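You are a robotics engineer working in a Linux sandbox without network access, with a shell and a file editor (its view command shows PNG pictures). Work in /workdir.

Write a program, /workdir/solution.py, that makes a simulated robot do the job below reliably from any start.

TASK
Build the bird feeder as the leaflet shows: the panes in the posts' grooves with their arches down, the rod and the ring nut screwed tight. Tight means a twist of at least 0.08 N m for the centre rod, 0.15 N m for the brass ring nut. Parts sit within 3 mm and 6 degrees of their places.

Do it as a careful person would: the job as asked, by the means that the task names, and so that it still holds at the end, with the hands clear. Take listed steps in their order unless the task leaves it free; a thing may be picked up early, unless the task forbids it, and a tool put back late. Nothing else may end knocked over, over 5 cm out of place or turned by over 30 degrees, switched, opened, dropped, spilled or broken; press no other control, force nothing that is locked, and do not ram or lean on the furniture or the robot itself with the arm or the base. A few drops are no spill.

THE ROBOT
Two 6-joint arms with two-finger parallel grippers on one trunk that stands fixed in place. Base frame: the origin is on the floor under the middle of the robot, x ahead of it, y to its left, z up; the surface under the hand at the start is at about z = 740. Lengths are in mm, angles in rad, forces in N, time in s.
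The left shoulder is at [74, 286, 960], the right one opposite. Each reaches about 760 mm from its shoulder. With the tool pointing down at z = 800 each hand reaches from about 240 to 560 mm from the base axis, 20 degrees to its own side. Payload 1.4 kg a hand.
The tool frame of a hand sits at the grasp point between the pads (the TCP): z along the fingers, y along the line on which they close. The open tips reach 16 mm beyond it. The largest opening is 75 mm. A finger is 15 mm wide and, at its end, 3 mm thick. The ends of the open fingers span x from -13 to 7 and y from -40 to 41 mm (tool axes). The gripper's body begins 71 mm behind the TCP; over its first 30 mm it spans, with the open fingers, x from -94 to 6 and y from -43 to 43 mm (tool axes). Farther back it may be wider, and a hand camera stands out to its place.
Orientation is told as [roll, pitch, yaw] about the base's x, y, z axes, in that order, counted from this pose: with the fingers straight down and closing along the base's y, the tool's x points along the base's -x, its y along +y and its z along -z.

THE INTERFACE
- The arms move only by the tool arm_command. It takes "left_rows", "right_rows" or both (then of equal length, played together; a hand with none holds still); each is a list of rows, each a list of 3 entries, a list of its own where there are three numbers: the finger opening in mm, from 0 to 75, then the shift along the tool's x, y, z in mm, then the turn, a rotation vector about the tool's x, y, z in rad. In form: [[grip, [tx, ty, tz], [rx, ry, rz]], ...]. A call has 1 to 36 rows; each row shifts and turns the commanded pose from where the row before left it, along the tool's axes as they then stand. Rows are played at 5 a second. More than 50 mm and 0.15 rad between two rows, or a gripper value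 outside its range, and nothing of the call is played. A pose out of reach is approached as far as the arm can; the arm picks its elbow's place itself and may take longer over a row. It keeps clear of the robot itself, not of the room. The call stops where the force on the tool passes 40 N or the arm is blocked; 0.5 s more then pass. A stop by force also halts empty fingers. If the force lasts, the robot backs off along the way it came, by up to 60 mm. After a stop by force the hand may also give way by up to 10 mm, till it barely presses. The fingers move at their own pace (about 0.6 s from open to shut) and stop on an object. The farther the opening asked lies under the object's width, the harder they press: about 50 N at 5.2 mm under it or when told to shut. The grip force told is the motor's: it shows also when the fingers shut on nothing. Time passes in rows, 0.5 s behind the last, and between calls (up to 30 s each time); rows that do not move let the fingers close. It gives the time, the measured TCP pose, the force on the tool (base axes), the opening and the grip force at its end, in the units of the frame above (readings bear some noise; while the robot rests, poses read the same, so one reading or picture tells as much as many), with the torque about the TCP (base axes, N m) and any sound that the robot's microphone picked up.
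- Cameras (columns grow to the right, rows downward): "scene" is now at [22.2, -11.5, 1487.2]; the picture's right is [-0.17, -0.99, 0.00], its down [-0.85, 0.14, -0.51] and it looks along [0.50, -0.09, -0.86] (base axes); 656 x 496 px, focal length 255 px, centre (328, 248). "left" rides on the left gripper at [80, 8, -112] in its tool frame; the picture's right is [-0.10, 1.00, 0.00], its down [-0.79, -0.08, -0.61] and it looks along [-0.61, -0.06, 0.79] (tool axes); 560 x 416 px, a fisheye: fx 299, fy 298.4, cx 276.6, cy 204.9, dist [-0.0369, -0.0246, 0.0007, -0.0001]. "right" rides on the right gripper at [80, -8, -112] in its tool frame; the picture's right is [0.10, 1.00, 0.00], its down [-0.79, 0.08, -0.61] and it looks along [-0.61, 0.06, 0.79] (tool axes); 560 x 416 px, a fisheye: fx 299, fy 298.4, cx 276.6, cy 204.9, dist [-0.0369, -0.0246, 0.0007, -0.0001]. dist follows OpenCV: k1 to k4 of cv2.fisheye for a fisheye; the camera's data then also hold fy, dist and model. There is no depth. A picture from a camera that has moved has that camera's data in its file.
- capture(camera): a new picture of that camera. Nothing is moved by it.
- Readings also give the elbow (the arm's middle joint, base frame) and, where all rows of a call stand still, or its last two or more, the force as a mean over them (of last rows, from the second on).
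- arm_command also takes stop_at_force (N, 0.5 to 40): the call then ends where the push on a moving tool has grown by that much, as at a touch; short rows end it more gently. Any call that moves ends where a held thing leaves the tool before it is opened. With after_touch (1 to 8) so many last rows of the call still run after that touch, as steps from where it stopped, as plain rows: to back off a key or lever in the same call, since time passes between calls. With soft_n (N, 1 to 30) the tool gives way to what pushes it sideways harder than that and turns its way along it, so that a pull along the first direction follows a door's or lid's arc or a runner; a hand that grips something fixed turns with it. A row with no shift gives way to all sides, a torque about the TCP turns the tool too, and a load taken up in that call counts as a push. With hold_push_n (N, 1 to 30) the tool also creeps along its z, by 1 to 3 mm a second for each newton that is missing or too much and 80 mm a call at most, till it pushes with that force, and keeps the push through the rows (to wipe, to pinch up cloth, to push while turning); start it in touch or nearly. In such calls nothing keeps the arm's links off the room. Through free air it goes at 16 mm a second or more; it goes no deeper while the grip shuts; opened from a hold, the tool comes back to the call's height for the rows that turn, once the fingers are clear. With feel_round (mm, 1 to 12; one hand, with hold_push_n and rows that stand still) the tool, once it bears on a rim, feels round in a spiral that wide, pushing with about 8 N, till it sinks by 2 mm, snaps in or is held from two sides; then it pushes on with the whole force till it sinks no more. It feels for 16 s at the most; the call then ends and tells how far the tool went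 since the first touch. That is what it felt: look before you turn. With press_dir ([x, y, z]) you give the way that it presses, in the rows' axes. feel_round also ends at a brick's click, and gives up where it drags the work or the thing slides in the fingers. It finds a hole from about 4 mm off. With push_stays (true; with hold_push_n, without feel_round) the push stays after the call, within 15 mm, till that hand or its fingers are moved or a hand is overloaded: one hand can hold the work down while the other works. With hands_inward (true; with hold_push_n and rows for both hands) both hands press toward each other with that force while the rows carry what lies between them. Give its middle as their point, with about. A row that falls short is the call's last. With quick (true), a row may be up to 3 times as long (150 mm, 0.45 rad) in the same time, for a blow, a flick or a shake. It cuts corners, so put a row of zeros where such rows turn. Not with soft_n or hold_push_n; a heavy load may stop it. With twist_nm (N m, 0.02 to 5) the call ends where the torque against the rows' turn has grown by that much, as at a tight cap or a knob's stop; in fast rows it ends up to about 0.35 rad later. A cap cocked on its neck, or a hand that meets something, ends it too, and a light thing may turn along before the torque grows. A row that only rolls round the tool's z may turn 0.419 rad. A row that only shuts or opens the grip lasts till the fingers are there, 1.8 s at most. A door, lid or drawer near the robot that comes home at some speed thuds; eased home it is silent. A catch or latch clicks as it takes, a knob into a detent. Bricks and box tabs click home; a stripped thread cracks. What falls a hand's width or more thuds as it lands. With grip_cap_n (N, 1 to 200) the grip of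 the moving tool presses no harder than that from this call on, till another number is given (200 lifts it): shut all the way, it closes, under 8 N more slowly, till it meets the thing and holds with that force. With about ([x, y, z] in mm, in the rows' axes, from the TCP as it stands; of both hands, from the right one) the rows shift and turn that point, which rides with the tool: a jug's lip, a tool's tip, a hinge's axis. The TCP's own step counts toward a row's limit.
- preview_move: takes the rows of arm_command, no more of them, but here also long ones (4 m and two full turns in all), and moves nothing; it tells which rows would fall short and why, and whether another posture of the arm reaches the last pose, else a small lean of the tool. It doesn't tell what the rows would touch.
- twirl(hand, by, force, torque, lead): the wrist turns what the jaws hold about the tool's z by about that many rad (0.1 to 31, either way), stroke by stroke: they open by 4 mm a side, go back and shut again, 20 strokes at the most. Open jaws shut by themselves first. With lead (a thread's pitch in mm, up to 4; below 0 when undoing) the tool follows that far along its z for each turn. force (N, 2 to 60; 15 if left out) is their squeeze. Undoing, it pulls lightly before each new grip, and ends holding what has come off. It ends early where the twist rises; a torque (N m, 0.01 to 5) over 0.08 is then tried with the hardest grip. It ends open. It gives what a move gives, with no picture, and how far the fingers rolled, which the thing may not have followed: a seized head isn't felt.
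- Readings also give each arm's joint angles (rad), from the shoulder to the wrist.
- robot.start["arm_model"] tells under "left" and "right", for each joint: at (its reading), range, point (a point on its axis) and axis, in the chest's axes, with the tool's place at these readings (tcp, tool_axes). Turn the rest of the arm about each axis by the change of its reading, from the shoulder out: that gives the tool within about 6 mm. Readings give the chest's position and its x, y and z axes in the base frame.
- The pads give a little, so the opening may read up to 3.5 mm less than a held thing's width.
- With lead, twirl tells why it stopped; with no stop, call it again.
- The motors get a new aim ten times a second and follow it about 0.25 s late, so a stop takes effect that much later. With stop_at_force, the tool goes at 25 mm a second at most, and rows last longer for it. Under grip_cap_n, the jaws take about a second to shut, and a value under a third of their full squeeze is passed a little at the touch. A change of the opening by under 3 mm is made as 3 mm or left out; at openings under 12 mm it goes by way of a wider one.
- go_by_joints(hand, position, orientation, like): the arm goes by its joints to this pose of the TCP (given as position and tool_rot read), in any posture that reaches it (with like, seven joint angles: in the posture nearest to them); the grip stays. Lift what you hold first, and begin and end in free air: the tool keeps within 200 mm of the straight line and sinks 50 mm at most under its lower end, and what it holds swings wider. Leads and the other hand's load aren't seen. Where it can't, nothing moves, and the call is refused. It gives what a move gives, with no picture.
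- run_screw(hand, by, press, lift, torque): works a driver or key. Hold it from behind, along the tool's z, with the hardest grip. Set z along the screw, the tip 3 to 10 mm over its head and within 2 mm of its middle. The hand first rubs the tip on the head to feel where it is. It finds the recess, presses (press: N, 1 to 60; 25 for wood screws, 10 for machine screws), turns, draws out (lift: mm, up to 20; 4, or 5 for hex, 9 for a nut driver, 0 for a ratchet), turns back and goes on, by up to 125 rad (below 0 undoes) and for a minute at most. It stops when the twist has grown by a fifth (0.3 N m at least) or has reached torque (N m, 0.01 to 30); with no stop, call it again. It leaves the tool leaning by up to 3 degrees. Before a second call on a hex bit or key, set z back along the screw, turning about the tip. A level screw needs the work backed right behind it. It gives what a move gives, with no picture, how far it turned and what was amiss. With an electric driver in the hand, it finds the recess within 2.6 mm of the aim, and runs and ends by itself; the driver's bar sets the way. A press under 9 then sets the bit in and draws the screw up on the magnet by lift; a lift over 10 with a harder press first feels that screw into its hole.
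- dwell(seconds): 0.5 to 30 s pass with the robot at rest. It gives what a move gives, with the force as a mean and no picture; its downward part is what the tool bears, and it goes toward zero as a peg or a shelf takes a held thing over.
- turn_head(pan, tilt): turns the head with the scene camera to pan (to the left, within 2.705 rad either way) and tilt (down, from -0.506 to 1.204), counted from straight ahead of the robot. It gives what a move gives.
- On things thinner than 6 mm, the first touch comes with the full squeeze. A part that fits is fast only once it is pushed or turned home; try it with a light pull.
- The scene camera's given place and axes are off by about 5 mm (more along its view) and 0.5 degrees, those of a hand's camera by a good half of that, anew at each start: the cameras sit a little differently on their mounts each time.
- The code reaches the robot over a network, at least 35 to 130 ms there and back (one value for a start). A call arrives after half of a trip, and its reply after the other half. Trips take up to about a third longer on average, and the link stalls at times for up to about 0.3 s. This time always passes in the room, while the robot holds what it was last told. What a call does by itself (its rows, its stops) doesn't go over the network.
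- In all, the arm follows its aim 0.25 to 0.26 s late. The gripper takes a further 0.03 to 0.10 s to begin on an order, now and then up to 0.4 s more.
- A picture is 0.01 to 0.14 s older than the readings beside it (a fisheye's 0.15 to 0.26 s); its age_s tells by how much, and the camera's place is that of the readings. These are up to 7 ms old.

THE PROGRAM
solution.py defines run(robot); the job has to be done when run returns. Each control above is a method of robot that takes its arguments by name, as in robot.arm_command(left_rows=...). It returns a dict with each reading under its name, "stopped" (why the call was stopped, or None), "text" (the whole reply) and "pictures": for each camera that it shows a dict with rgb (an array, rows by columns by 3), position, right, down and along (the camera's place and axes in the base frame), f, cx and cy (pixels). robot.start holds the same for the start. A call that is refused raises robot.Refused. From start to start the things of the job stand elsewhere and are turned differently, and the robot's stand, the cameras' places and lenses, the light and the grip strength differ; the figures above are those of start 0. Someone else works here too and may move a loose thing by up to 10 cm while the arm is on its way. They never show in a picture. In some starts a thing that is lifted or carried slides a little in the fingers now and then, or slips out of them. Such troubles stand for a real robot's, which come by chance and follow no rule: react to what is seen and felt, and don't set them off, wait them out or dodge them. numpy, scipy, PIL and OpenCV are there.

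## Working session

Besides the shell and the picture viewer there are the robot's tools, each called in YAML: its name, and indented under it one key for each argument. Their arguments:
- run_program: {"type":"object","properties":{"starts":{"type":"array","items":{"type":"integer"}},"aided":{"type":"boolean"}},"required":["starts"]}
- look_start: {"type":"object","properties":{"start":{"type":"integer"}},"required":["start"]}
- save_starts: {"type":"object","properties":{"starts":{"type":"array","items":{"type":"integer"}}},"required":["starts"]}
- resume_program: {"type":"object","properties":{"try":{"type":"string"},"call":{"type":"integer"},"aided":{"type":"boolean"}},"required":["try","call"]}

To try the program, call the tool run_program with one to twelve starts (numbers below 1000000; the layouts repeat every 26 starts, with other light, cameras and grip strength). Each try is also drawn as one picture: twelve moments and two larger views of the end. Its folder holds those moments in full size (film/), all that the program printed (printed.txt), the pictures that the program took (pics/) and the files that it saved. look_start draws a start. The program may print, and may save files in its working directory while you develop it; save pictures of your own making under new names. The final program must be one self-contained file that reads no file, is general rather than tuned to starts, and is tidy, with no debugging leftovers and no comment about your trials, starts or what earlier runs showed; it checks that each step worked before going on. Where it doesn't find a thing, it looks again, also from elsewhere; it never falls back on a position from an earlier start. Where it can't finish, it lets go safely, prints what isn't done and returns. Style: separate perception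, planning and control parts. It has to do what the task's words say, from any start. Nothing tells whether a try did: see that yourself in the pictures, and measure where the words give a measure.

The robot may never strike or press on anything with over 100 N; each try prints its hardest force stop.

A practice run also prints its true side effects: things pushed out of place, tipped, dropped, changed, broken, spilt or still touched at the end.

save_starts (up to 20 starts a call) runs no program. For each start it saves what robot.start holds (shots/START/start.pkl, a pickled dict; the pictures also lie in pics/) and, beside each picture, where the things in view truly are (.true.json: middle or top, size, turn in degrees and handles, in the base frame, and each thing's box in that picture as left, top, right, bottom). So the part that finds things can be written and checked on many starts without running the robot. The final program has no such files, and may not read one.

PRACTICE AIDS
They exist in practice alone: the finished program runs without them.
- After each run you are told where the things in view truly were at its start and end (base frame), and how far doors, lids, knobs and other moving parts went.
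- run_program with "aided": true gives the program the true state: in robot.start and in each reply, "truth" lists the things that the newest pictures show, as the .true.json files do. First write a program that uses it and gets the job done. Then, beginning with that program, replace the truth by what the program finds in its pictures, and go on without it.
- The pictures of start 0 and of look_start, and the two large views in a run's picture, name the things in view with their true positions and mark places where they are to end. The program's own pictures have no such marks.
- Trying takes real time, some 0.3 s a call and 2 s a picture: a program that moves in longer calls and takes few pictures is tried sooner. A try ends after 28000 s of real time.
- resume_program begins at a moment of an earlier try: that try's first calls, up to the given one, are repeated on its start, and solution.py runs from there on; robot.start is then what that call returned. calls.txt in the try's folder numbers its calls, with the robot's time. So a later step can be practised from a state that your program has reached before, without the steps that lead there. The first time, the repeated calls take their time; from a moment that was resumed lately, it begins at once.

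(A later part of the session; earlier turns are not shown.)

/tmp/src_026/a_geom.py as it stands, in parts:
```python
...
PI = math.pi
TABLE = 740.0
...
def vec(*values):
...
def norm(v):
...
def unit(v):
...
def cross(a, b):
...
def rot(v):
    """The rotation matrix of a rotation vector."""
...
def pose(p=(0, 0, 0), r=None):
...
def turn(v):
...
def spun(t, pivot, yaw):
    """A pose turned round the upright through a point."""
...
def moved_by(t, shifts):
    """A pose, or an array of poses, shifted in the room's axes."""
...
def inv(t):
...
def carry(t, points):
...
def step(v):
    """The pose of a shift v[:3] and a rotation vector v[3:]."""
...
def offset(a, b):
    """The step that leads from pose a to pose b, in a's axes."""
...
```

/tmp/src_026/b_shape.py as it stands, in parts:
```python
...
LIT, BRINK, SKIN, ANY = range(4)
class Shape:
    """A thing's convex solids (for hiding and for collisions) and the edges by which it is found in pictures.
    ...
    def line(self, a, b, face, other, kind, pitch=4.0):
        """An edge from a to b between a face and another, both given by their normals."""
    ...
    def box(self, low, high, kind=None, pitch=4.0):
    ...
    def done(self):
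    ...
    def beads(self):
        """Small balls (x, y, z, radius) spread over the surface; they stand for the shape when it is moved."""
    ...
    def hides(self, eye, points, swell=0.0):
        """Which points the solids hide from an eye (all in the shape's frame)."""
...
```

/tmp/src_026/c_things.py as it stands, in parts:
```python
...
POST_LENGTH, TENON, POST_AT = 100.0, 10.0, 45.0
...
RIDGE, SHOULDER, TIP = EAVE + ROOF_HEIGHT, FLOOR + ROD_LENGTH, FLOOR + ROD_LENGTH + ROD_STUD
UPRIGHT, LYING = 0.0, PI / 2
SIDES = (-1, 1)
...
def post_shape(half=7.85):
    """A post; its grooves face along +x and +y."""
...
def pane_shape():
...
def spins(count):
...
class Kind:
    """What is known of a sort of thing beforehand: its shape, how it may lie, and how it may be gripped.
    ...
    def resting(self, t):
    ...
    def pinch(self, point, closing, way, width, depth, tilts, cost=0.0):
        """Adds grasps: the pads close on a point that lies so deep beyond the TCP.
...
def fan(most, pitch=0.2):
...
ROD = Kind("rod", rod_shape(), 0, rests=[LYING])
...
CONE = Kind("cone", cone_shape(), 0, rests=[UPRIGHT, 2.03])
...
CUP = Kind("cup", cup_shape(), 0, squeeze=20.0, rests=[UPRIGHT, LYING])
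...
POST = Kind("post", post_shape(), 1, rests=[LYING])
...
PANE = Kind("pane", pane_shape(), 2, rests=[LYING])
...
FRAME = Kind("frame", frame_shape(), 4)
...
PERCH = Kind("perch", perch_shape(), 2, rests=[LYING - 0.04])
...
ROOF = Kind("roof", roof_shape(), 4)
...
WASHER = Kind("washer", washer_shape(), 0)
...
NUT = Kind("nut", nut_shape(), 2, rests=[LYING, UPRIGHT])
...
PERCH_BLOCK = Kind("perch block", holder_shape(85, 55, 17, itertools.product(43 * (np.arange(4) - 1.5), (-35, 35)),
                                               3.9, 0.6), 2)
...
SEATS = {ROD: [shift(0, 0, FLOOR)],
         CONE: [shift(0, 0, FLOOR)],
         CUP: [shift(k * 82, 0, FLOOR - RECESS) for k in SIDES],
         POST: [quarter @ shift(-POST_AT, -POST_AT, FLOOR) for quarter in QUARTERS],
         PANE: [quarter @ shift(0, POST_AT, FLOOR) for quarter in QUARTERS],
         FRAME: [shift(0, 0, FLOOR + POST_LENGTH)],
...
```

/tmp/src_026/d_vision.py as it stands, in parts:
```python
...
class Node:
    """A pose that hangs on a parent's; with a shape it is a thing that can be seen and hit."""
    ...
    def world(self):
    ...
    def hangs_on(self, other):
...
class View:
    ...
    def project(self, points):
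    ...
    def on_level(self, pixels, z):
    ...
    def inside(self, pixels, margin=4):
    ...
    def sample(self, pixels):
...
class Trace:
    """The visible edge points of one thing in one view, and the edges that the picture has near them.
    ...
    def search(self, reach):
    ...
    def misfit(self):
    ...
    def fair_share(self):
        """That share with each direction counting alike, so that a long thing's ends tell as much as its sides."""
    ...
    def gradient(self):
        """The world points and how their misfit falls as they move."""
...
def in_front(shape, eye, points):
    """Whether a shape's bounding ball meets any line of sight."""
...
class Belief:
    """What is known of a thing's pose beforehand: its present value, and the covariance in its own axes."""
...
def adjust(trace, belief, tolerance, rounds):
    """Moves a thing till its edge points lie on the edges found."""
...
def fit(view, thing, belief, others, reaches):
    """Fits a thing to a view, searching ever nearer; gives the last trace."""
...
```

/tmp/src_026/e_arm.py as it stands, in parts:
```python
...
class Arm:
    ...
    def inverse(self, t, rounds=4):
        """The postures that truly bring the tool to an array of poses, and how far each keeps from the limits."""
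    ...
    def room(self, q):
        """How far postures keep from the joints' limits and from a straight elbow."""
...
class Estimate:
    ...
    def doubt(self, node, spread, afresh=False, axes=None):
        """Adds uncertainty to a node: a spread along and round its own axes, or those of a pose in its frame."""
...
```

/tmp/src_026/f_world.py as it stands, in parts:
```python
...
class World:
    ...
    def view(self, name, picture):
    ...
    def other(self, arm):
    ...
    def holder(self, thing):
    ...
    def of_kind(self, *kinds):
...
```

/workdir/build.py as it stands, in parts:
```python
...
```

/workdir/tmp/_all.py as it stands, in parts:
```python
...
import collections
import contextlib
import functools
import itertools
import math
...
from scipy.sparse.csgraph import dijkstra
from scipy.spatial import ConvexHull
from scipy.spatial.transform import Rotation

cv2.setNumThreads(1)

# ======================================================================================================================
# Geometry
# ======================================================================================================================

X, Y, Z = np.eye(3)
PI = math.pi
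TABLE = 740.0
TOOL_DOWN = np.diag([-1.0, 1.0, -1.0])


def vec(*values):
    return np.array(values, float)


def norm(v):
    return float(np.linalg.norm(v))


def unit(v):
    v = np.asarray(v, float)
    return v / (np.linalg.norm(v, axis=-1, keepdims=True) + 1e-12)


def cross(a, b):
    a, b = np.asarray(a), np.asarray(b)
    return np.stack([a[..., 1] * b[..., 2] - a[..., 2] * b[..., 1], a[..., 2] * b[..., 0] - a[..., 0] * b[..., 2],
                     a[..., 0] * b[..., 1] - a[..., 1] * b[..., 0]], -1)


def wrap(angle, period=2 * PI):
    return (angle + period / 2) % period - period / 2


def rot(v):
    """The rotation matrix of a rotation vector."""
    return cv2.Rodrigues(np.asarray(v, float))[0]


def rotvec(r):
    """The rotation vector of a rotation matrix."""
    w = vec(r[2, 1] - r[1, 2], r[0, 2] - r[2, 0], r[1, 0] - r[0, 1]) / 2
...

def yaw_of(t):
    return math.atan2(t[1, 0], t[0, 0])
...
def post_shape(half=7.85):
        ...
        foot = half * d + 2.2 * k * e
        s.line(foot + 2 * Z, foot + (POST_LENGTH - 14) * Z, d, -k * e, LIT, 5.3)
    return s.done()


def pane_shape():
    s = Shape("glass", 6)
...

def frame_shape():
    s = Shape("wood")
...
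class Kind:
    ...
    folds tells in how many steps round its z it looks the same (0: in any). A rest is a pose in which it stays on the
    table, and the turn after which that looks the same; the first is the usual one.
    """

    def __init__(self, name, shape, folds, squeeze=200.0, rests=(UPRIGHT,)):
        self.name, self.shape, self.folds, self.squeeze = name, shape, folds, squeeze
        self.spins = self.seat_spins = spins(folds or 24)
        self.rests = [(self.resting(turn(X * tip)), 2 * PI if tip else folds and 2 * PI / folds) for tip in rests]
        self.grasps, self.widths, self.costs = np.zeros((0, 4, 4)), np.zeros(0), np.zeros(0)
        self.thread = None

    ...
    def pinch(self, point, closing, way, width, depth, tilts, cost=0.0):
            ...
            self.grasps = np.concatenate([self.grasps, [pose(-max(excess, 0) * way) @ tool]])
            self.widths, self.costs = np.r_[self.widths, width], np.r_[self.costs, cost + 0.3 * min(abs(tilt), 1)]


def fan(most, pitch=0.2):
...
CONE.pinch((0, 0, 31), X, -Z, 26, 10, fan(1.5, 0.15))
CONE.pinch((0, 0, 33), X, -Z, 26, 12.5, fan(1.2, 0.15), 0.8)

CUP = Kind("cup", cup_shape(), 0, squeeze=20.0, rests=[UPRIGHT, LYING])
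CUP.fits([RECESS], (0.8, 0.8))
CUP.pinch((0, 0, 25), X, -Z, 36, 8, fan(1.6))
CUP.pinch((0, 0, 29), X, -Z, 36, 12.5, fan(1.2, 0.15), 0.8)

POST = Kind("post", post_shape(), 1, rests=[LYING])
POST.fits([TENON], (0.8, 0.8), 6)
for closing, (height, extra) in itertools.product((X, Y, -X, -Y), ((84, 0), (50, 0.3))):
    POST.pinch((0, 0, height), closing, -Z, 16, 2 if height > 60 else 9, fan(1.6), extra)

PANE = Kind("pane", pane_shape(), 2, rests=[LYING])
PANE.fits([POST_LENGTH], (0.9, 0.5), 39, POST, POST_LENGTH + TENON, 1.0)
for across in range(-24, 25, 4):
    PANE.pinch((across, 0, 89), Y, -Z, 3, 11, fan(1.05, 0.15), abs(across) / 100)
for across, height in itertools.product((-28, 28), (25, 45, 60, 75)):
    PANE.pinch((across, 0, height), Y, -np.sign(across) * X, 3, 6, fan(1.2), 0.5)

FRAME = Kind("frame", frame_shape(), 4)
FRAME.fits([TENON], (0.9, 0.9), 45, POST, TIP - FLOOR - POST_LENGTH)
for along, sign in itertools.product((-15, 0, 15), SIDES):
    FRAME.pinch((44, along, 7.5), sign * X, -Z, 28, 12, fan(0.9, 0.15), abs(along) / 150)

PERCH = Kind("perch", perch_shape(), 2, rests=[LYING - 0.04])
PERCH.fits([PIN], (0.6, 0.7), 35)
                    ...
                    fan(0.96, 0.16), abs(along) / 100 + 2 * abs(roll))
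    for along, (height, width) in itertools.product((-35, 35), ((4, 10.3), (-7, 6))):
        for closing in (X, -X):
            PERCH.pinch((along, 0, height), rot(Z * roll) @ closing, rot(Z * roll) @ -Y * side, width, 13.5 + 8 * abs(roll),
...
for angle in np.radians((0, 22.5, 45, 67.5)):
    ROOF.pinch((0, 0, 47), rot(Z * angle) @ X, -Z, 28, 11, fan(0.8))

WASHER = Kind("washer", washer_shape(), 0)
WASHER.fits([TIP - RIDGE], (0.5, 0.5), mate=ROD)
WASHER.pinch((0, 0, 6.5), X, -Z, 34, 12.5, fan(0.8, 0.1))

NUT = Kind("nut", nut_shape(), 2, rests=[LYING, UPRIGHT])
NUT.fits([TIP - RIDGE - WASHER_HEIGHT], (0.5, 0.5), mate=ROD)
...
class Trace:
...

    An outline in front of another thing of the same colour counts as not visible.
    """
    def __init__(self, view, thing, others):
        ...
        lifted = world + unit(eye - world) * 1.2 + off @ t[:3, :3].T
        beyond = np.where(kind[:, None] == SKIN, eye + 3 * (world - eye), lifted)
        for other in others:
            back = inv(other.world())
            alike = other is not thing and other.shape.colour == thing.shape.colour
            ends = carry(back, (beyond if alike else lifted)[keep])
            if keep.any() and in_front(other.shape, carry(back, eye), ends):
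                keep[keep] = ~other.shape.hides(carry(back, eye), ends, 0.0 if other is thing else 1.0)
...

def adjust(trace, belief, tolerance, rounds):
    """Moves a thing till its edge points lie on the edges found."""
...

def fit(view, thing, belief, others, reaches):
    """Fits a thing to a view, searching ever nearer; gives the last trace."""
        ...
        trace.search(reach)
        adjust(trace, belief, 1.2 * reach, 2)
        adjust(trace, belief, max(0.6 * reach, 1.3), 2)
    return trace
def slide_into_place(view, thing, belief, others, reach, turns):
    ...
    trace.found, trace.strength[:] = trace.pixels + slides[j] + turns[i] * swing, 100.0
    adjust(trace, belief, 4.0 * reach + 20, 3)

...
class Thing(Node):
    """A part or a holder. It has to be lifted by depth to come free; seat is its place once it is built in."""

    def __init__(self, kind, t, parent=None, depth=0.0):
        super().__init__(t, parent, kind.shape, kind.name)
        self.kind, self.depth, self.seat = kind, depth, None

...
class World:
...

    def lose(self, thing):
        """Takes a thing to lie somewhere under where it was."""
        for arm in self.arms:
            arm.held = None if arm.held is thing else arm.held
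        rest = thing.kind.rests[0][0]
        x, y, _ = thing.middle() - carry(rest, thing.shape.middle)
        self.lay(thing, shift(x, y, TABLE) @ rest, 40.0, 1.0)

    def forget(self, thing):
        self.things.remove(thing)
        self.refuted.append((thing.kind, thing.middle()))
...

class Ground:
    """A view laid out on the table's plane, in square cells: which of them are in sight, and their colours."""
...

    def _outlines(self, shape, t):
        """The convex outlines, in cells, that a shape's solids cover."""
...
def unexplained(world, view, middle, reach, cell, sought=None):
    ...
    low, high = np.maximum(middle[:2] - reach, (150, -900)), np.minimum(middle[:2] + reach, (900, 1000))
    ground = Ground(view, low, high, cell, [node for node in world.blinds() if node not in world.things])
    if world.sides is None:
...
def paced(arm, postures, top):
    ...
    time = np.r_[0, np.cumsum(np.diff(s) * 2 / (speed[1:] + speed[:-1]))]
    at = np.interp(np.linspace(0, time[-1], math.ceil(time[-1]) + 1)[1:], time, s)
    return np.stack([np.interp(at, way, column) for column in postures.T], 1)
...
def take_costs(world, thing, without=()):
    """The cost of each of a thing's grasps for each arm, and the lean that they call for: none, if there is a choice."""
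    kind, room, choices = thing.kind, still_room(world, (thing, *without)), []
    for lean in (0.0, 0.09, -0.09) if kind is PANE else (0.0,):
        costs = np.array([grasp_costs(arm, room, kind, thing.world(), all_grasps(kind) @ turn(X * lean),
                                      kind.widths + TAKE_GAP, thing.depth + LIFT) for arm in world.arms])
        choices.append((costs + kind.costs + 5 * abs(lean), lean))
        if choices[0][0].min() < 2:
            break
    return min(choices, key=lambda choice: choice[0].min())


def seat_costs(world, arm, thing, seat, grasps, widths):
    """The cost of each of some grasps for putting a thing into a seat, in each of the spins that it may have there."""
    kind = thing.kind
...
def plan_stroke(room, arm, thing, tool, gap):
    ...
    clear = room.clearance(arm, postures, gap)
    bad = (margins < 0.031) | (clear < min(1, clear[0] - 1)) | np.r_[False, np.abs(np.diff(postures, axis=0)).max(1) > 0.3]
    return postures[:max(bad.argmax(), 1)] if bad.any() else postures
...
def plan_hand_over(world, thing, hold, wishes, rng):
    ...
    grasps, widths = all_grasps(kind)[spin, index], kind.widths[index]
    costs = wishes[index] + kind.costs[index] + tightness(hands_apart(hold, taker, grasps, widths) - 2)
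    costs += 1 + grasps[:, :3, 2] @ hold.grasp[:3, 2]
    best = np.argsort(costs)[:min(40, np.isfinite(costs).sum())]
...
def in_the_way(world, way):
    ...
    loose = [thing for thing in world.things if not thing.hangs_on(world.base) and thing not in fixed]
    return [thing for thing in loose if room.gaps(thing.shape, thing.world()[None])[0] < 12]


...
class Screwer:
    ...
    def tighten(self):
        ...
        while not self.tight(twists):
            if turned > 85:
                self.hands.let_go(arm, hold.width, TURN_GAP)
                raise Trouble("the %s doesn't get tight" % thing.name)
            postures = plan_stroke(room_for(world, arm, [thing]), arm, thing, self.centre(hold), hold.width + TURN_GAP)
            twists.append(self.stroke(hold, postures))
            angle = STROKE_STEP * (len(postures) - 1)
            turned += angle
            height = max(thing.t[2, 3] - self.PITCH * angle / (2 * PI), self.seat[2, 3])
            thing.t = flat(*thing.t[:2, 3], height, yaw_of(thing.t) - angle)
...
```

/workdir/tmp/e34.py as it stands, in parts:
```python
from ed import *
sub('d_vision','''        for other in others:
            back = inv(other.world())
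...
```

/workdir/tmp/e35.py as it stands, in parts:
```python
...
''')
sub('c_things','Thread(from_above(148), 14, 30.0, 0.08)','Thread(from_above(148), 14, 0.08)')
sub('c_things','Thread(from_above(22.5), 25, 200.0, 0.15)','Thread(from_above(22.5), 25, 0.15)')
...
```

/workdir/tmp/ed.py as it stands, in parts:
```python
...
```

```bash
cd /workdir/tmp; cat > e1.py <<'E'
from ed import *
sub('i_route','np.linspace(0, time[-1], math.ceil(time[-1]) + 1)[1:]','np.linspace(0, time[-1], int(time[-1]) + 2)[1:]')
sub('j_grasp','.max(1) > 0.3]','.max(1) > 0.5]')
sub('o_fit','''            if turned > 85:
                self.hands.let_go(arm, hold.width, TURN_GAP)
                raise Trouble("the %s doesn't get tight" % thing.name)
            postures = plan_stroke(room_for(world, arm, [thing]), arm, thing, self.centre(hold), hold.width + TURN_GAP)
''','''            postures = plan_stroke(room_for(world, arm, [thing]), arm, thing, self.centre(hold), hold.width + TURN_GAP)
            if turned > 85 or len(postures) < 4:
                self.hands.let_go(arm, hold.width, TURN_GAP)
                raise Trouble("the %s doesn't get tight" % thing.name)
''')
# outlines in front of the thing's own body
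sub('d_vision','An outline in front of another thing of the same colour counts as not visible.',"An outline in front of something of the same colour counts as not visible.")
sub('d_vision','eye + 3 * (world - eye), lifted)','eye + 3 * (world + outward @ t[:3, :3].T - eye), lifted)')
sub('d_vision','''            alike = other is not thing and other.shape.colour == thing.shape.colour
            ends = carry(back, (beyond if alike else lifted)[keep])
''','''            ends = carry(back, (beyond if other.shape.colour == thing.shape.colour else lifted)[keep])
''')
# grasps
sub('c_things','''        self.grasps, self.widths, self.costs = np.zeros((0, 4, 4)), np.zeros(0), np.zeros(0)
''','''        self.grasps, self.widths, self.costs, self.shallow = np.zeros((0, 4, 4)), np.zeros(0), np.zeros(0), np.zeros(0)
''')
sub('c_things','''cost + 0.3 * min(abs(tilt), 1)]
''','''cost + 0.3 * min(abs(tilt), 1)]
            self.shallow = np.r_[self.shallow, max(depth - 11.5, 0)]
''')
sub('c_things','''    POST.pinch((0, 0, height), closing, -Z, 16, 2 if height > 60 else 9, fan(1.6), extra)
''','''    POST.pinch((0, 0, height), closing, -Z, 16, 2 if height > 60 else 9, fan(1.6), extra)
for closing in (X, Y, -X, -Y):
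    POST.pinch((0, 0, 16), closing, Z, 16, 2, fan(1.5, 0.3), 0.5)
    for height, side in itertools.product((20, 50, 80), SIDES):
        POST.pinch((0, 0, height), closing, side * cross(closing, Z), 16, 11.5, fan(0.9, 0.3), 0.8)
''')
sub('c_things','''    for along, (height, width) in itertools.product((-35, 35), ((4, 10.3), (-7, 6))):
''','''    for along in (-17, 17):
        PERCH.pinch((along, 0, 20), rot(X * 3 * roll) @ Z * side, rot(X * 3 * roll) @ -Y * side, 12, 8, fan(0.9, 0.3), 0.2)
    for along, (height, width) in itertools.product((-35, 35), ((4, 10.3), (-7, 6))):
''')
sub('j_grasp','''    costs = wishes[index] + kind.costs[index] + tightness(hands_apart(hold, taker, grasps, widths) - 2)
''','''    costs = (wishes + kind.costs + kind.shallow)[index] + 3 * tightness(hands_apart(hold, taker, grasps, widths) - 2) - 0.4
''')
sub('j_grasp','''    kind, room, choices = thing.kind, still_room(world, (thing, *without)), []
    for lean in (0.0, 0.09, -0.09) if kind is PANE else (0.0,):
        costs = np.array([grasp_costs(arm, room, kind, thing.world(), all_grasps(kind) @ turn(X * lean),
                                      kind.widths + TAKE_GAP, thing.depth + LIFT) for arm in world.arms])
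        choices.append((costs + kind.costs + 5 * abs(lean), lean))
''','''    kind, room, choices = thing.kind, still_room(world, (thing, *without)), []
    neighbours = Room([node for node in room.nodes if not node.hangs_on(thing.parent)])
    for lean in (0.0, 0.09, -0.09) if kind is PANE else (0.0,):
        grasps = all_grasps(kind) @ turn(X * lean)
        costs = np.array([grasp_costs(arm, room, kind, thing.world(), grasps, kind.widths + TAKE_GAP, thing.depth + LIFT)
                          for arm in world.arms])
        for arm, table in zip(world.arms, costs):
            spin, i = np.nonzero(np.isfinite(table))
            shut = hand_parts(arm, thing.world() @ grasps[spin, i], kind.widths[i])
            table[spin, i] += np.clip(2 - np.min([neighbours.gaps(*part) for part in shut], 0) / 4, 0, 3)
        choices.append((costs + kind.costs + 5 * abs(lean), lean))
''')
sub('k_site','''    return [thing for thing in loose if room.gaps(thing.shape, thing.world()[None])[0] < 12]
''','''    now = Room([world.base])
    return [thing for thing in loose for t in [thing.world()[None]]
            if room.gaps(thing.shape, t)[0] < min(12, now.gaps(thing.shape, t)[0] - 2)]
''')
E
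python3 e1.py; cat q7.py | head -40; ls /workdir/runs/026_start19/pics | head -3
```

```text
from cp import *
ims=[]
def rect(v,T,u,w,o,ur,wr,s):
    a,b=np.meshgrid(np.arange(*ur,1/s),np.arange(wr[1],wr[0],-1/s)); P=carry(T,o+a[...,None]*u+b[...,None]*w)
    im=np.ascontiguousarray(v.sample(v.project(P))[...,::-1].astype(np.uint8))
    for x in np.arange(math.ceil(ur[0]/10)*10,ur[1],10):
        for z in np.arange(math.ceil(wr[0]/10)*10,wr[1],10): cv2.circle(im,(int((x-ur[0])*s),int((wr[1]-z)*s)),1,(0,0,255) if x and z else (0,255,255),-1)
    return im
A=[];B=[]
for run in ('026_start16','026_start17','026_start18'):
    cps=[l.split() for l in open(f'/workdir/runs/{run}/dev.txt') if 'CHECKPOINT' in l]; L=load(run)
    posts=[int(c[0]) for c in cps if c[-1]=='post']; panes=[int(c[0]) for c in cps if c[-1]=='pane']
    for cp in posts+panes:
        W=restore(f'{run}/cp{cp:04d}.pkl').world
        for i,(nm,kw,r,tag) in enumerate(L[:cp+30]):
            if 'left_position' in r and i>cp-40: W.read(r)
            if nm=='capture' and i>=cp-3 and kw['camera']!='scene':
                v=W.view(kw['camera'],r['pictures'][kw['camera']])
                for t in W.of_kind(POST,PANE):
                    if t.seat is None: continue
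                    T=t.world(); e=carry(inv(T),v.eye())
                    if t.kind is PANE and v.inside(v.project(carry(T,vec(0,0,10))),50):
                        d=e-(0,0,10); vis=not any(o.shape.hides(carry(inv(o.world()),v.eye()),carry(inv(o.world())@T,np.array([[x,0,8.] for x in(-20,0,20)])),0).any() for o in W.blinds() if o is not t)
                        if vis: A.append((norm(d)/abs(unit(d)[1]),run,cp,rect(v,T,X,Z,Y*1.5*np.sign(e[1]),(-45,45),(-5,35),4.4)))
                    if t.kind is POST and cp in posts and v.inside(v.project(carry(T,vec(0,0,50))),90):
                        d=e-(0,0,70)
                        for n,u in((X,Y),(Y,X)):
                            if d@n>0: B.append((norm(d)/(unit(d)@n)**2,run,cp,rect(v,T,u,Z,n*7.85,(-15,15),(-5,115),4.4)))
def top(A,n):
    A.sort(key=first); o=[];s=set()
    for a in A:
        if a[1:3] not in s: s.add(a[1:3]); o.append(a[3])
    return o[:n]
a=top(A,6); b=top(B,6); a=np.vstack([np.hstack(a[i:i+2]) for i in(0,2,4)]); b=np.hstack(b); h=min(len(a),len(b))
cv2.imwrite('o.png',np.hstack([a[:h],b[:h]]))
000_left.json
000_left.png
000_right.json
```

```bash
cd /workdir/tmp; cat > e2.py <<'E'
from ed import *
sub('a_geom','import contextlib\n','import contextlib\nimport copy\n')
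sub('a_geom','''def yaw_of(t):''','''def turned_by(t, turns, pivot):
    """A pose, or an array of poses, turned by rotation vectors round a point, all in its own axes."""
    steps = np.tile(pose(), turns.shape[:-1] + (1, 1))
    steps[..., :3, :3] = Rotation.from_rotvec(turns.reshape(-1, 3)).as_matrix().reshape(turns.shape + (3,))
    return t @ moved_by(steps, pivot) @ pose(-pivot)


def yaw_of(t):''')
cut('c_things','def pane_shape','def frame_shape','''def pane_shape(half=40.0, high=98.0, arch=17.0):
    s = Shape("glass", 6)
    s.box((-half, -1.5, arch), (half, 1.5, high))
    outline = [vec(-half, 0, 0), vec(-half, 0, high), vec(half, 0, high), vec(half, 0, 0)]
    outline += [arch * vec(math.cos(a), 0, math.sin(a)) for a in np.linspace(0, PI, 7)]
    for k in SIDES:
        s.box((k * arch, -1.5, 0), (k * half, 1.5, arch))
        for a, b in zip(outline, outline[1:] + outline[:1]):
            s.line(a + 1.5 * k * Y, b + 1.5 * k * Y, cross(b - a, Y), k * Y, SKIN, 3.1)
    return s.done()


''')
sub('c_things','''        s.line(foot + 2 * Z, foot + (POST_LENGTH - 14) * Z, d, -k * e, LIT, 5.3)
''','''        s.line(foot + 2 * Z, foot + (POST_LENGTH - 14) * Z, d, -k * e, LIT, 5.3)
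''')
sub('c_things','''    table, and the turn after which that looks the same; the first is the usual one.
    """

    def __init__(self, name, shape, folds, squeeze=200.0, rests=(UPRIGHT,)):
''','''    table, and the turn after which that looks the same; the first is the usual one. The twins are the turns, end over
    end and in so many rolls round its z, after which its outline is much the same.
    """

    def __init__(self, name, shape, folds, squeeze=200.0, rests=(UPRIGHT,), rolls=1):
''')
sub('c_things','''        self.rests = [(self.resting(''','''        self.twins = turned_by(spins(rolls)[:, None], np.outer((0, PI), X), shape.middle).reshape(-1, 4, 4)
        self.rests = [(self.resting(''')
sub('c_things','Kind("post", post_shape(), 1, rests=[LYING])','Kind("post", post_shape(), 1, rests=[LYING], rolls=4)')
sub('c_things','''CONE.pinch((0, 0, 33), X, -Z, 26, 12.5, fan(1.2, 0.15), 0.8)
''','''CONE.pinch((0, 0, 33), X, -Z, 26, 12.5, fan(1.2, 0.15), 0.8)
CONE.pinch((0, 0, 31), X, unit(-Y + 0.3 * Z), 26, 10, fan(0.6), 0.8)
CONE.pinch((0, 0, 1), X, Z, 61, 8, fan(0.6), 1.5)
''')
sub('c_things','''CUP.pinch((0, 0, 29), X, -Z, 36, 12.5, fan(1.2, 0.15), 0.8)
''','''CUP.pinch((0, 0, 29), X, -Z, 36, 12.5, fan(1.2, 0.15), 0.8)
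CUP.pinch((0, 0, 8), X, Z, 36, 8, fan(1.6), 0.8)
''')
sub('c_things','''    PANE.pinch((across, 0, height), Y, -np.sign(across) * X, 3, 6, fan(1.2), 0.5)
''','''    PANE.pinch((across, 0, height), Y, -np.sign(across) * X, 3, 6, fan(1.2), 0.5)
for across, side in itertools.product((-28, 28), SIDES):
    PANE.pinch((across, 0, 9), side * Y, Z, 3, 9, fan(1.2), 0.8)
    PANE.pinch((across, 0, 2), X, side * Y, 24, 15.8, fan(0.9, 0.15), 2.5)
''')
sub('c_things','''    FRAME.pinch((44, along, 7.5), sign * X, -Z, 28, 12, fan(0.9, 0.15), abs(along) / 150)
''','''    FRAME.pinch((44, along, 7.5), sign * X, -Z, 28, 12, fan(0.9, 0.15), abs(along) / 150)
    FRAME.pinch((48, along, 6), sign * Z, -X, 12, 8, fan(0.9, 0.3), 1.0)
''')
sub('c_things','''    ROOF.pinch((0, 0, 47), rot(Z * angle) @ X, -Z, 28, 11, fan(0.8))
''','''    ROOF.pinch((0, 0, 47), rot(Z * angle) @ X, -Z, 28, 11, fan(0.8))
ROOF.pinch((0, 0, -4), X, Z, 58, 13.5, fan(0.9, 0.15), 1.0)
''')
sub('c_things','''WASHER.pinch((0, 0, 6.5), X, -Z, 34, 12.5, fan(0.8, 0.1))
''','''WASHER.pinch((0, 0, 6.5), X, -Z, 34, 12.5, fan(0.8, 0.1))
WASHER.pinch((0, 0, 4.75), X, Y, 34, 10, fan(0.6), 1.0)
''')
cut('g_find','class Ground:','    def _outlines','''class Patches:
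    """What a view shows towards a grid of points, past the robot: which of them are in sight, and their colours."""

    def __init__(self, world, view, points):
        self.points, self.eye, pixels = points, view.eye(), view.project(points)
        self.seen = view.inside(pixels, 2)
        self.hide([(node, 15.0 * (node.name == "arm")) for node in world.blinds() if node not in world.things])
        r, g, b = np.moveaxis(np.log(view.sample(pixels) + 8), -1, 0)
        tones, usual = np.stack([r - g, b - g, g], -1), vec(-0.17, 0.13, 5.0)
        table = self.seen & (np.abs(tones - usual) < (0.13, 0.11, 0.4)).all(-1)
        if table.sum() > 0.1 * self.seen.sum() + 50:
            tones += usual - np.median(tones[table], 0)
        self.hue = (np.degrees(np.arctan2(tones[..., 1], tones[..., 0])) + 270) % 360 - 270
        self.saturation, self.light = np.hypot(tones[..., 0], tones[..., 1]), tones[..., 2] - usual[2]

    def hide(self, blinds):
        """Takes out of sight what lies behind some nodes, each given with a margin."""
        coarse = self.points[::3, ::3]
        hidden = np.zeros(coarse.shape[:2], np.uint8)
        for node, margin in blinds:
            back = inv(node.world())
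            eye, points = carry(back, self.eye), carry(back, coarse.reshape(-1, 3))
            if in_front(node.shape, eye, points):
                hidden |= node.shape.hides(eye, points, max(margin, 0.5 + 0.012 * norm(eye))).reshape(hidden.shape)
        hidden = cv2.dilate(np.kron(hidden, np.ones((3, 3), np.uint8)), np.ones((3, 3), np.uint8))
        self.seen &= hidden[:self.seen.shape[0], :self.seen.shape[1]] == 0

    def mask(self, colour):
        mask = self.seen.copy()
        for values, (low, high) in zip((self.hue, self.saturation, self.light), np.reshape(COLOURS[colour], (3, 2))):
            mask &= (values >= low) & (values <= high)
        return mask.astype(np.uint8)


class Ground(Patches):
    """A view laid out on the table's plane, in square cells."""

    def __init__(self, world, view, low, high, cell):
        self.low, self.cell = np.asarray(low, float), cell
        x, y = np.meshgrid(np.arange(low[0], high[0], cell), np.arange(low[1], high[1], cell))
        super().__init__(world, view, np.stack([x, y, np.full_like(x, TABLE)], -1))

''')
sub('g_find','Ground(view, low, high, cell, [node for node in world.blinds() if node not in world.things])','Ground(world, view, low, high, cell)')
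open('/workdir/src/h_lost.py','w').write('''

# ======================================================================================================================
# Perception: finding a thing in any pose, from several views
# ======================================================================================================================

class Shot(Patches):
    """A view kept as it was taken, with the spots of a thing's colour that nothing known accounts for."""

    CELL, FAR, UNSEEN = 2, 10.0, 0.3

    def __init__(self, world, view, thing):
        pixels = np.stack(np.meshgrid(*(np.arange(0, n, self.CELL) for n in view.size)), -1)
        super().__init__(world, view, view.on_level(pixels, TABLE))
        colour, x, y = thing.shape.colour, self.points[..., 0], self.points[..., 1]
        self.hide([(zone, 0) for zone in world.zones[2:]] + [(other, 2 * world.unsure(other, view.node))
                  for other in world.things if other is not thing and (other.shape.colour != "wood" or colour == "wood")])
        self.seen &= (y > world.sides[0] - 40) & (y < world.sides[1] - 8) & (x > 0) & (x < 900)
        mask = self.mask(colour)
        self.spots = pixels[mask > 0].astype(float)
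        self.misses = np.minimum(self.CELL * cv2.distanceTransform(1 - mask, cv2.DIST_L2, 3), self.FAR)
        self.misses[~self.seen] *= self.UNSEEN
        self.view = copy.copy(view)
        self.view.node = Node(view.node.world())
        self.blinds = [Node(node.world(), None, node.shape) for node in world.blinds() if node is not thing]

    def miss(self, pixels):
        """How far some places in the picture are from the spots; what is out of sight counts for less."""
        column, row = np.moveaxis(np.clip(pixels + 1, 0, self.view.size - 1).astype(int) // self.CELL, -1, 0)
        return self.misses[row, column]


class Silhouettes:
    """Finds the poses of a kind of thing whose silhouettes best cover the spots of several shots, and nothing else."""

    def __init__(self, shots, kind, rng):
        self.shots, self.kind, self.rng, self.samples, clouds = shots, kind, rng, [], []
        self.beads, self.spacing = spread_out(kind.shape.beads[:, :3], 80)
        for shot in shots:
            spots = rng.permutation(shot.spots)[:400]
            points = shot.view.on_level(spots[:, None], TABLE + np.arange(2, TIP + 50, 4)[:, None])
            costs = sum(other.miss(other.view.project(points)) for other in shots) + rng.uniform(0, 1, points.shape[:2])
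            weights = np.exp(-costs.min(1) / 4) * len(shot.spots) / max(len(spots), 1)
            clouds.append(np.c_[points[np.arange(len(spots)), costs.argmin(1)], weights])
            self.samples.append((spots[self.draw(weights, 50)] if len(spots) else np.zeros((1, 2)), weights.sum()))
        self.cloud = np.vstack(clouds)

    def draw(self, weights, count):
        return self.rng.choice(len(weights), count, p=weights / weights.sum())

    def costs(self, poses):
        points = self.beads @ poses[:, :3, :3].transpose(0, 2, 1) + poses[:, None, :3, 3]
        costs, most = np.maximum(TABLE - points[..., 2].min(1) - 1, 0), max(amount for _, amount in self.samples)
        for shot, (spots, amount) in zip(self.shots, self.samples):
            pixels, spots = shot.view.project(points).astype(np.float32), spots.astype(np.float32)
            squares = ((pixels ** 2).sum(2, keepdims=True) - 2 * pixels @ spots.T).min(1) + (spots ** 2).sum(1)
            slack = 0.7 * self.spacing * shot.view.focal[0] / np.linalg.norm(points.mean(1) - shot.eye, axis=1)
            bare = np.clip(np.sqrt(np.abs(squares)) - slack[:, None], 0, Shot.FAR).mean(1)
            costs += shot.miss(pixels).mean(1) + bare * amount / (amount + 0.2 * most)
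        return costs

    def guesses(self, count):
        """Poses round the clusters of the cloud: a half turned anyhow, the others upright or at rest."""
        shape, points, weights = self.kind.shape, self.cloud[:, :3], self.cloud[:, 3]
        middles = points[self.draw(weights, count)]
        for share in (1.0, 0.5):
            near = (cdist(middles, points) < 1.2 * shape.radius) * weights + 1e-12
            middles += (near @ points / near.sum(1, keepdims=True) - middles) * (self.rng.random((count, 1)) < share)
        usual = np.array([pose()] + [rest @ twin for rest, _ in self.kind.rests for twin in self.kind.twins])
        poses = self.rng.choice(spins(72), count) @ self.rng.choice(usual, count)
        poses[::2, :3, :3] = Rotation.from_quat(self.rng.normal(size=(len(poses[::2]), 4))).as_matrix()
        poses[:, :3, 3] = middles - poses[:, :3, :3] @ self.beads.mean(0)
        return poses

    def best(self):
        """The best poses that differ, by trying ever smaller changes on ever fewer: [(cost, pose)]."""
        if not len(self.cloud):
            return []
        middle, poses = self.beads.mean(0), self.guesses(3000)
        levers = np.sqrt((cross((self.beads - middle)[:, None], np.eye(3)) ** 2).sum(2).mean(0))
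        costs = self.costs(poses)
        for count, size in zip(np.geomspace(80, 8, 24).astype(int), np.geomspace(6, 0.6, 24)):
            poses = poses[self.distinct(poses, costs, count, 4 + size)]
            changes = self.rng.normal(0, size, (len(poses), 1000 // count, 6))
            changes *= self.rng.random(changes.shape) < 0.6
            changes[:, 0] = 0
            trials = moved_by(turned_by(poses[:, None], changes[..., 3:] / levers, middle), changes[..., :3])
            costs = self.costs(trials.reshape(-1, 4, 4)).reshape(trials.shape[:2])
            poses, costs = trials[np.arange(len(poses)), costs.argmin(1)], costs.min(1)
        return [(costs[i], poses[i]) for i in self.distinct(poses, costs, 4, 3) if costs[i] < costs.min() + 4]

    def distinct(self, poses, costs, count, apart):
        """The cheapest of some poses, without those that fill the same space as a cheaper one."""
        chosen, filled = [], []
        for i in np.argsort(costs):
            points = carry(poses[i], self.beads)
            if all(cdist(points[:12], other).min(1).max() > apart + 0.5 * self.spacing for other in filled):
                chosen.append(i)
                filled.append(points)
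            if len(chosen) == count:
                break
        return chosen


def spread_out(points, count):
    """So many of some points that lie far apart, the farthest first, and how far apart the last ones are."""
    chosen, gaps = [], np.linalg.norm(points - points.mean(0), axis=1)
    while len(chosen) < count and gaps.max() > 0:
        chosen.append(points[gaps.argmax()])
        spacing, gaps = gaps.max(), np.minimum(gaps if len(chosen) > 1 else np.inf, cdist(points, chosen[-1:])[:, 0])
    return np.array(chosen), spacing


def fit_in_shots(shots, shape, t):
    """Fits a shape to the edges in several shots: how much they speak for it, the share of its edges seen, the pose."""
    double = Node(t, None, shape)
    weight = np.diag(vec(3, 3, 3, *[min(5 / shape.radius, 0.2)] * 2, 0.15) ** -2.0)
    for reach in (6, 4, 3, 2):
        traces = [Trace(shot.view, double, shot.blinds + [double]) for shot in shots]
        for trace in traces:
            trace.search(reach)
        adjust(traces, Belief(double, np.linalg.inv(weight)), max(reach, 1.3), 3)
    hits, count = sum(trace.hits().sum() for trace in traces), sum(len(trace.points) for trace in traces)
    return hits - count / 2 + 50 * sum(trace.fair_share() for trace in traces), hits / (count + 20), double.t
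''')
sub('a_geom','from scipy.spatial import ConvexHull\n','from scipy.spatial import ConvexHull\nfrom scipy.spatial.distance import cdist\n')
cut('d_vision','def adjust(','def fit(','''def adjust(traces, belief, tolerance, rounds):
    """Moves a thing till its edge points lie on the edges found in one or more views."""
    thing, traces = traces[0].thing, [trace for trace in traces if len(trace.points)]
    for _ in range(rounds if traces else 0):
        parts = [(trace.misfit(), trace.strength, *trace.gradient()) for trace in traces]
        (misfit, strength, world, gradient), t = map(np.concatenate, zip(*parts)), thing.world()
        weight = strength * np.maximum(1 - (misfit / tolerance) ** 2, 0) ** 2 / max(0.3 * tolerance, 0.5) ** 2
        jacobian = np.c_[gradient @ t[:3, :3], cross(world - t[:3, 3], gradient) @ t[:3, :3]]
        belief.covariance = np.linalg.inv(jacobian.T @ (jacobian * weight[:, None]) + belief.weight)
        pull = jacobian.T @ (weight * misfit) - belief.weight @ offset(belief.mean, thing.t)
        thing.t = thing.t @ step(belief.covariance @ pull)


''')
sub('d_vision','adjust(trace, belief, 1.2','adjust([trace], belief, 1.2')
sub('d_vision','adjust(trace, belief, max','adjust([trace], belief, max')
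sub('d_vision','adjust(trace, belief, 4.0','adjust([trace], belief, 4.0')
E
python3 e2.py; python3 -c "
from lib import *
for k in SEATS: print(k.name,len(k.grasps),len(k.shape.beads),len(k.twins))"
```

```text
rod 68 432 2
cone 52 158 2
cup 51 128 2
post 348 291 8
pane 403 493 2
frame 120 672 2
perch 1287 352 2
roof 49 572 2
washer 24 104 2
nut 172 234 2
```

```bash
cd /workdir/tmp; cat > e3.py <<'E'
from ed import *
sub('f_world','''    """A part or a holder. It has to be lifted by depth to come free; seat is its place once it is built in."""
''','''    """A part or a holder. It has to be lifted by depth to come free; seat is its place once it is built in.

    One that is astray may lie in any pose.
    """
''')
sub('f_world','self.kind, self.depth, self.seat = kind, depth, None','self.kind, self.depth, self.seat, self.astray = kind, depth, None, False')
cut('f_world','    def lose(self','    def forget','''    def lose(self, thing):
        """Takes a thing to have fallen straight down till it met something."""
        for arm in self.arms:
            arm.held = None if arm.held is thing else arm.held
        falls = moved_by(thing.world(), np.outer(np.arange(0, thing.middle()[2] - TABLE + 8, 4), -Z))
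        gaps = still_room(self, [thing]).gaps_over_table(thing.shape, falls)
        self.lay(thing, falls[np.argmax(gaps < -2)], 40.0, 1.0)
        thing.astray = True

''')
open('/workdir/src/h_lost.py','a').write('''

def recover(world, shots, thing, rng):
    """Takes a thing to be where several shots show it; gives the share of its edges seen, and its lead over other poses."""
    kind, trials = thing.kind, []
    for cost, t in Silhouettes(shots, kind, rng).best():
        for twin in kind.twins:
            merit, share, fitted = fit_in_shots(shots, kind.shape, t @ twin)
            trials.append((merit - 5 * cost + 3 * fitted[2, 2], share, fitted))
    merit, share, t = max(trials, key=first, default=(0, 0, None))
    if share > 0.35:
        thing.t, thing.parent, thing.depth = t, None, 0.0
        world.estimate.doubt(thing, (1.5, 1.5, 1.5, 0.02, 0.02, 0.03), True, pose(kind.shape.middle))
    return share, trials
''')
E
python3 e3.py
sed -i 's/    for a in W.arms: a.__dict__.setdefault(.pinch.,a.gap)/&\n    for t in W.things: t.__dict__.setdefault("astray",False)/' dev.py
cat > x8.py <<'E'
def script(job,resumed):
    W,D,H=job.world,job.driver,job.hands
    job.insist(job.begin)
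    rng=np.random.default_rng(int(W.base.t[0,3]*1000)%100000)
    kinds=[POST,PANE,PERCH,CUP,POST,PANE]+list(rng.permutation([ROD,CONE,FRAME,ROOF,WASHER,NUT])[:3])
    used=[]
    for kind in rng.permutation(kinds):
        try:
            things=[t for t in job.loose(kind) if t not in used]
            things=[t for t in things if t.middle()[0]<600]
            if not things: continue
            thing=things[0]; used.append(thing)
            arm=job.take(thing,[])
            room=room_for(W,arm); q=None
            for i in range(300):
                u=rng.random() if i%30==0 else u
                if u<.5: p=carry(W.base.world(),rng.uniform((-130,-100,0),(130,100,0)))
                elif u<.7: p=carry(W.of_kind(PERCH_BLOCK)[0].world(),rng.uniform((-90,-60,0),(90,60,0)))
                else: p=rng.uniform((250,-250,740),(520,250,740))
                t=spun(thing.world(),thing.middle(),rng.uniform(-1,1))
                t=moved_by(t,p-thing.middle()+Z*(thing.shape.radius*.7+rng.uniform(20,130)))
                qq,m=arm.inverse(t@inv(thing.t))
                if m>.05 and room.clearance(arm,qq[None],arm.gap+20,load_of(arm))[0]>12: q=qq; break
            if q is None: job.empty_hands(); continue
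            D.go(arm,q); W.lose(thing); D.grip(arm,min(arm.gap+20,75)); D.grips[arm]=75.
            log('DROP',thing.name,thing.middle().round())
            shots=[]; s=thing.shape.radius
            for view,marks in H.look_round(arm,thing,(220+s,220+s,190+s,160+s,160+s)):
                job.lost=thing; save(job,'shot '+thing.name)
                shots.append(Shot(W,view,thing))
                if len(shots) in (3,5):
                    t0=time.process_time(); share,trials=recover(W,shots,thing,job.rng)
                    log('RECOVER',round(share,2),thing.middle().round(),thing.t[2,:3].round(2),sorted([round(x[0]) for x in trials])[::-1][:4],round(time.process_time()-t0,1))
                    if share>.35: W.try_fit(view,thing)
            if share<=.35: W.forget(thing)
        except Trouble as e:
            log('SKIP',e)
            for a in W.arms:
                if a.held: W.lose(a.held); D.grip(a,75)
E
cd ..; python3 build.py tmp/rec.py tmp/dev.py tmp/x8.py; ls -la runs/026_start16/cp0602.pkl; df -h /workdir | tail -1
```

```text
-rw-r--r-- 1 agent agent 711352 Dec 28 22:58 runs/026_start16/cp0602.pkl
/dev/vda        252G  8.7G   73G  11% /
```

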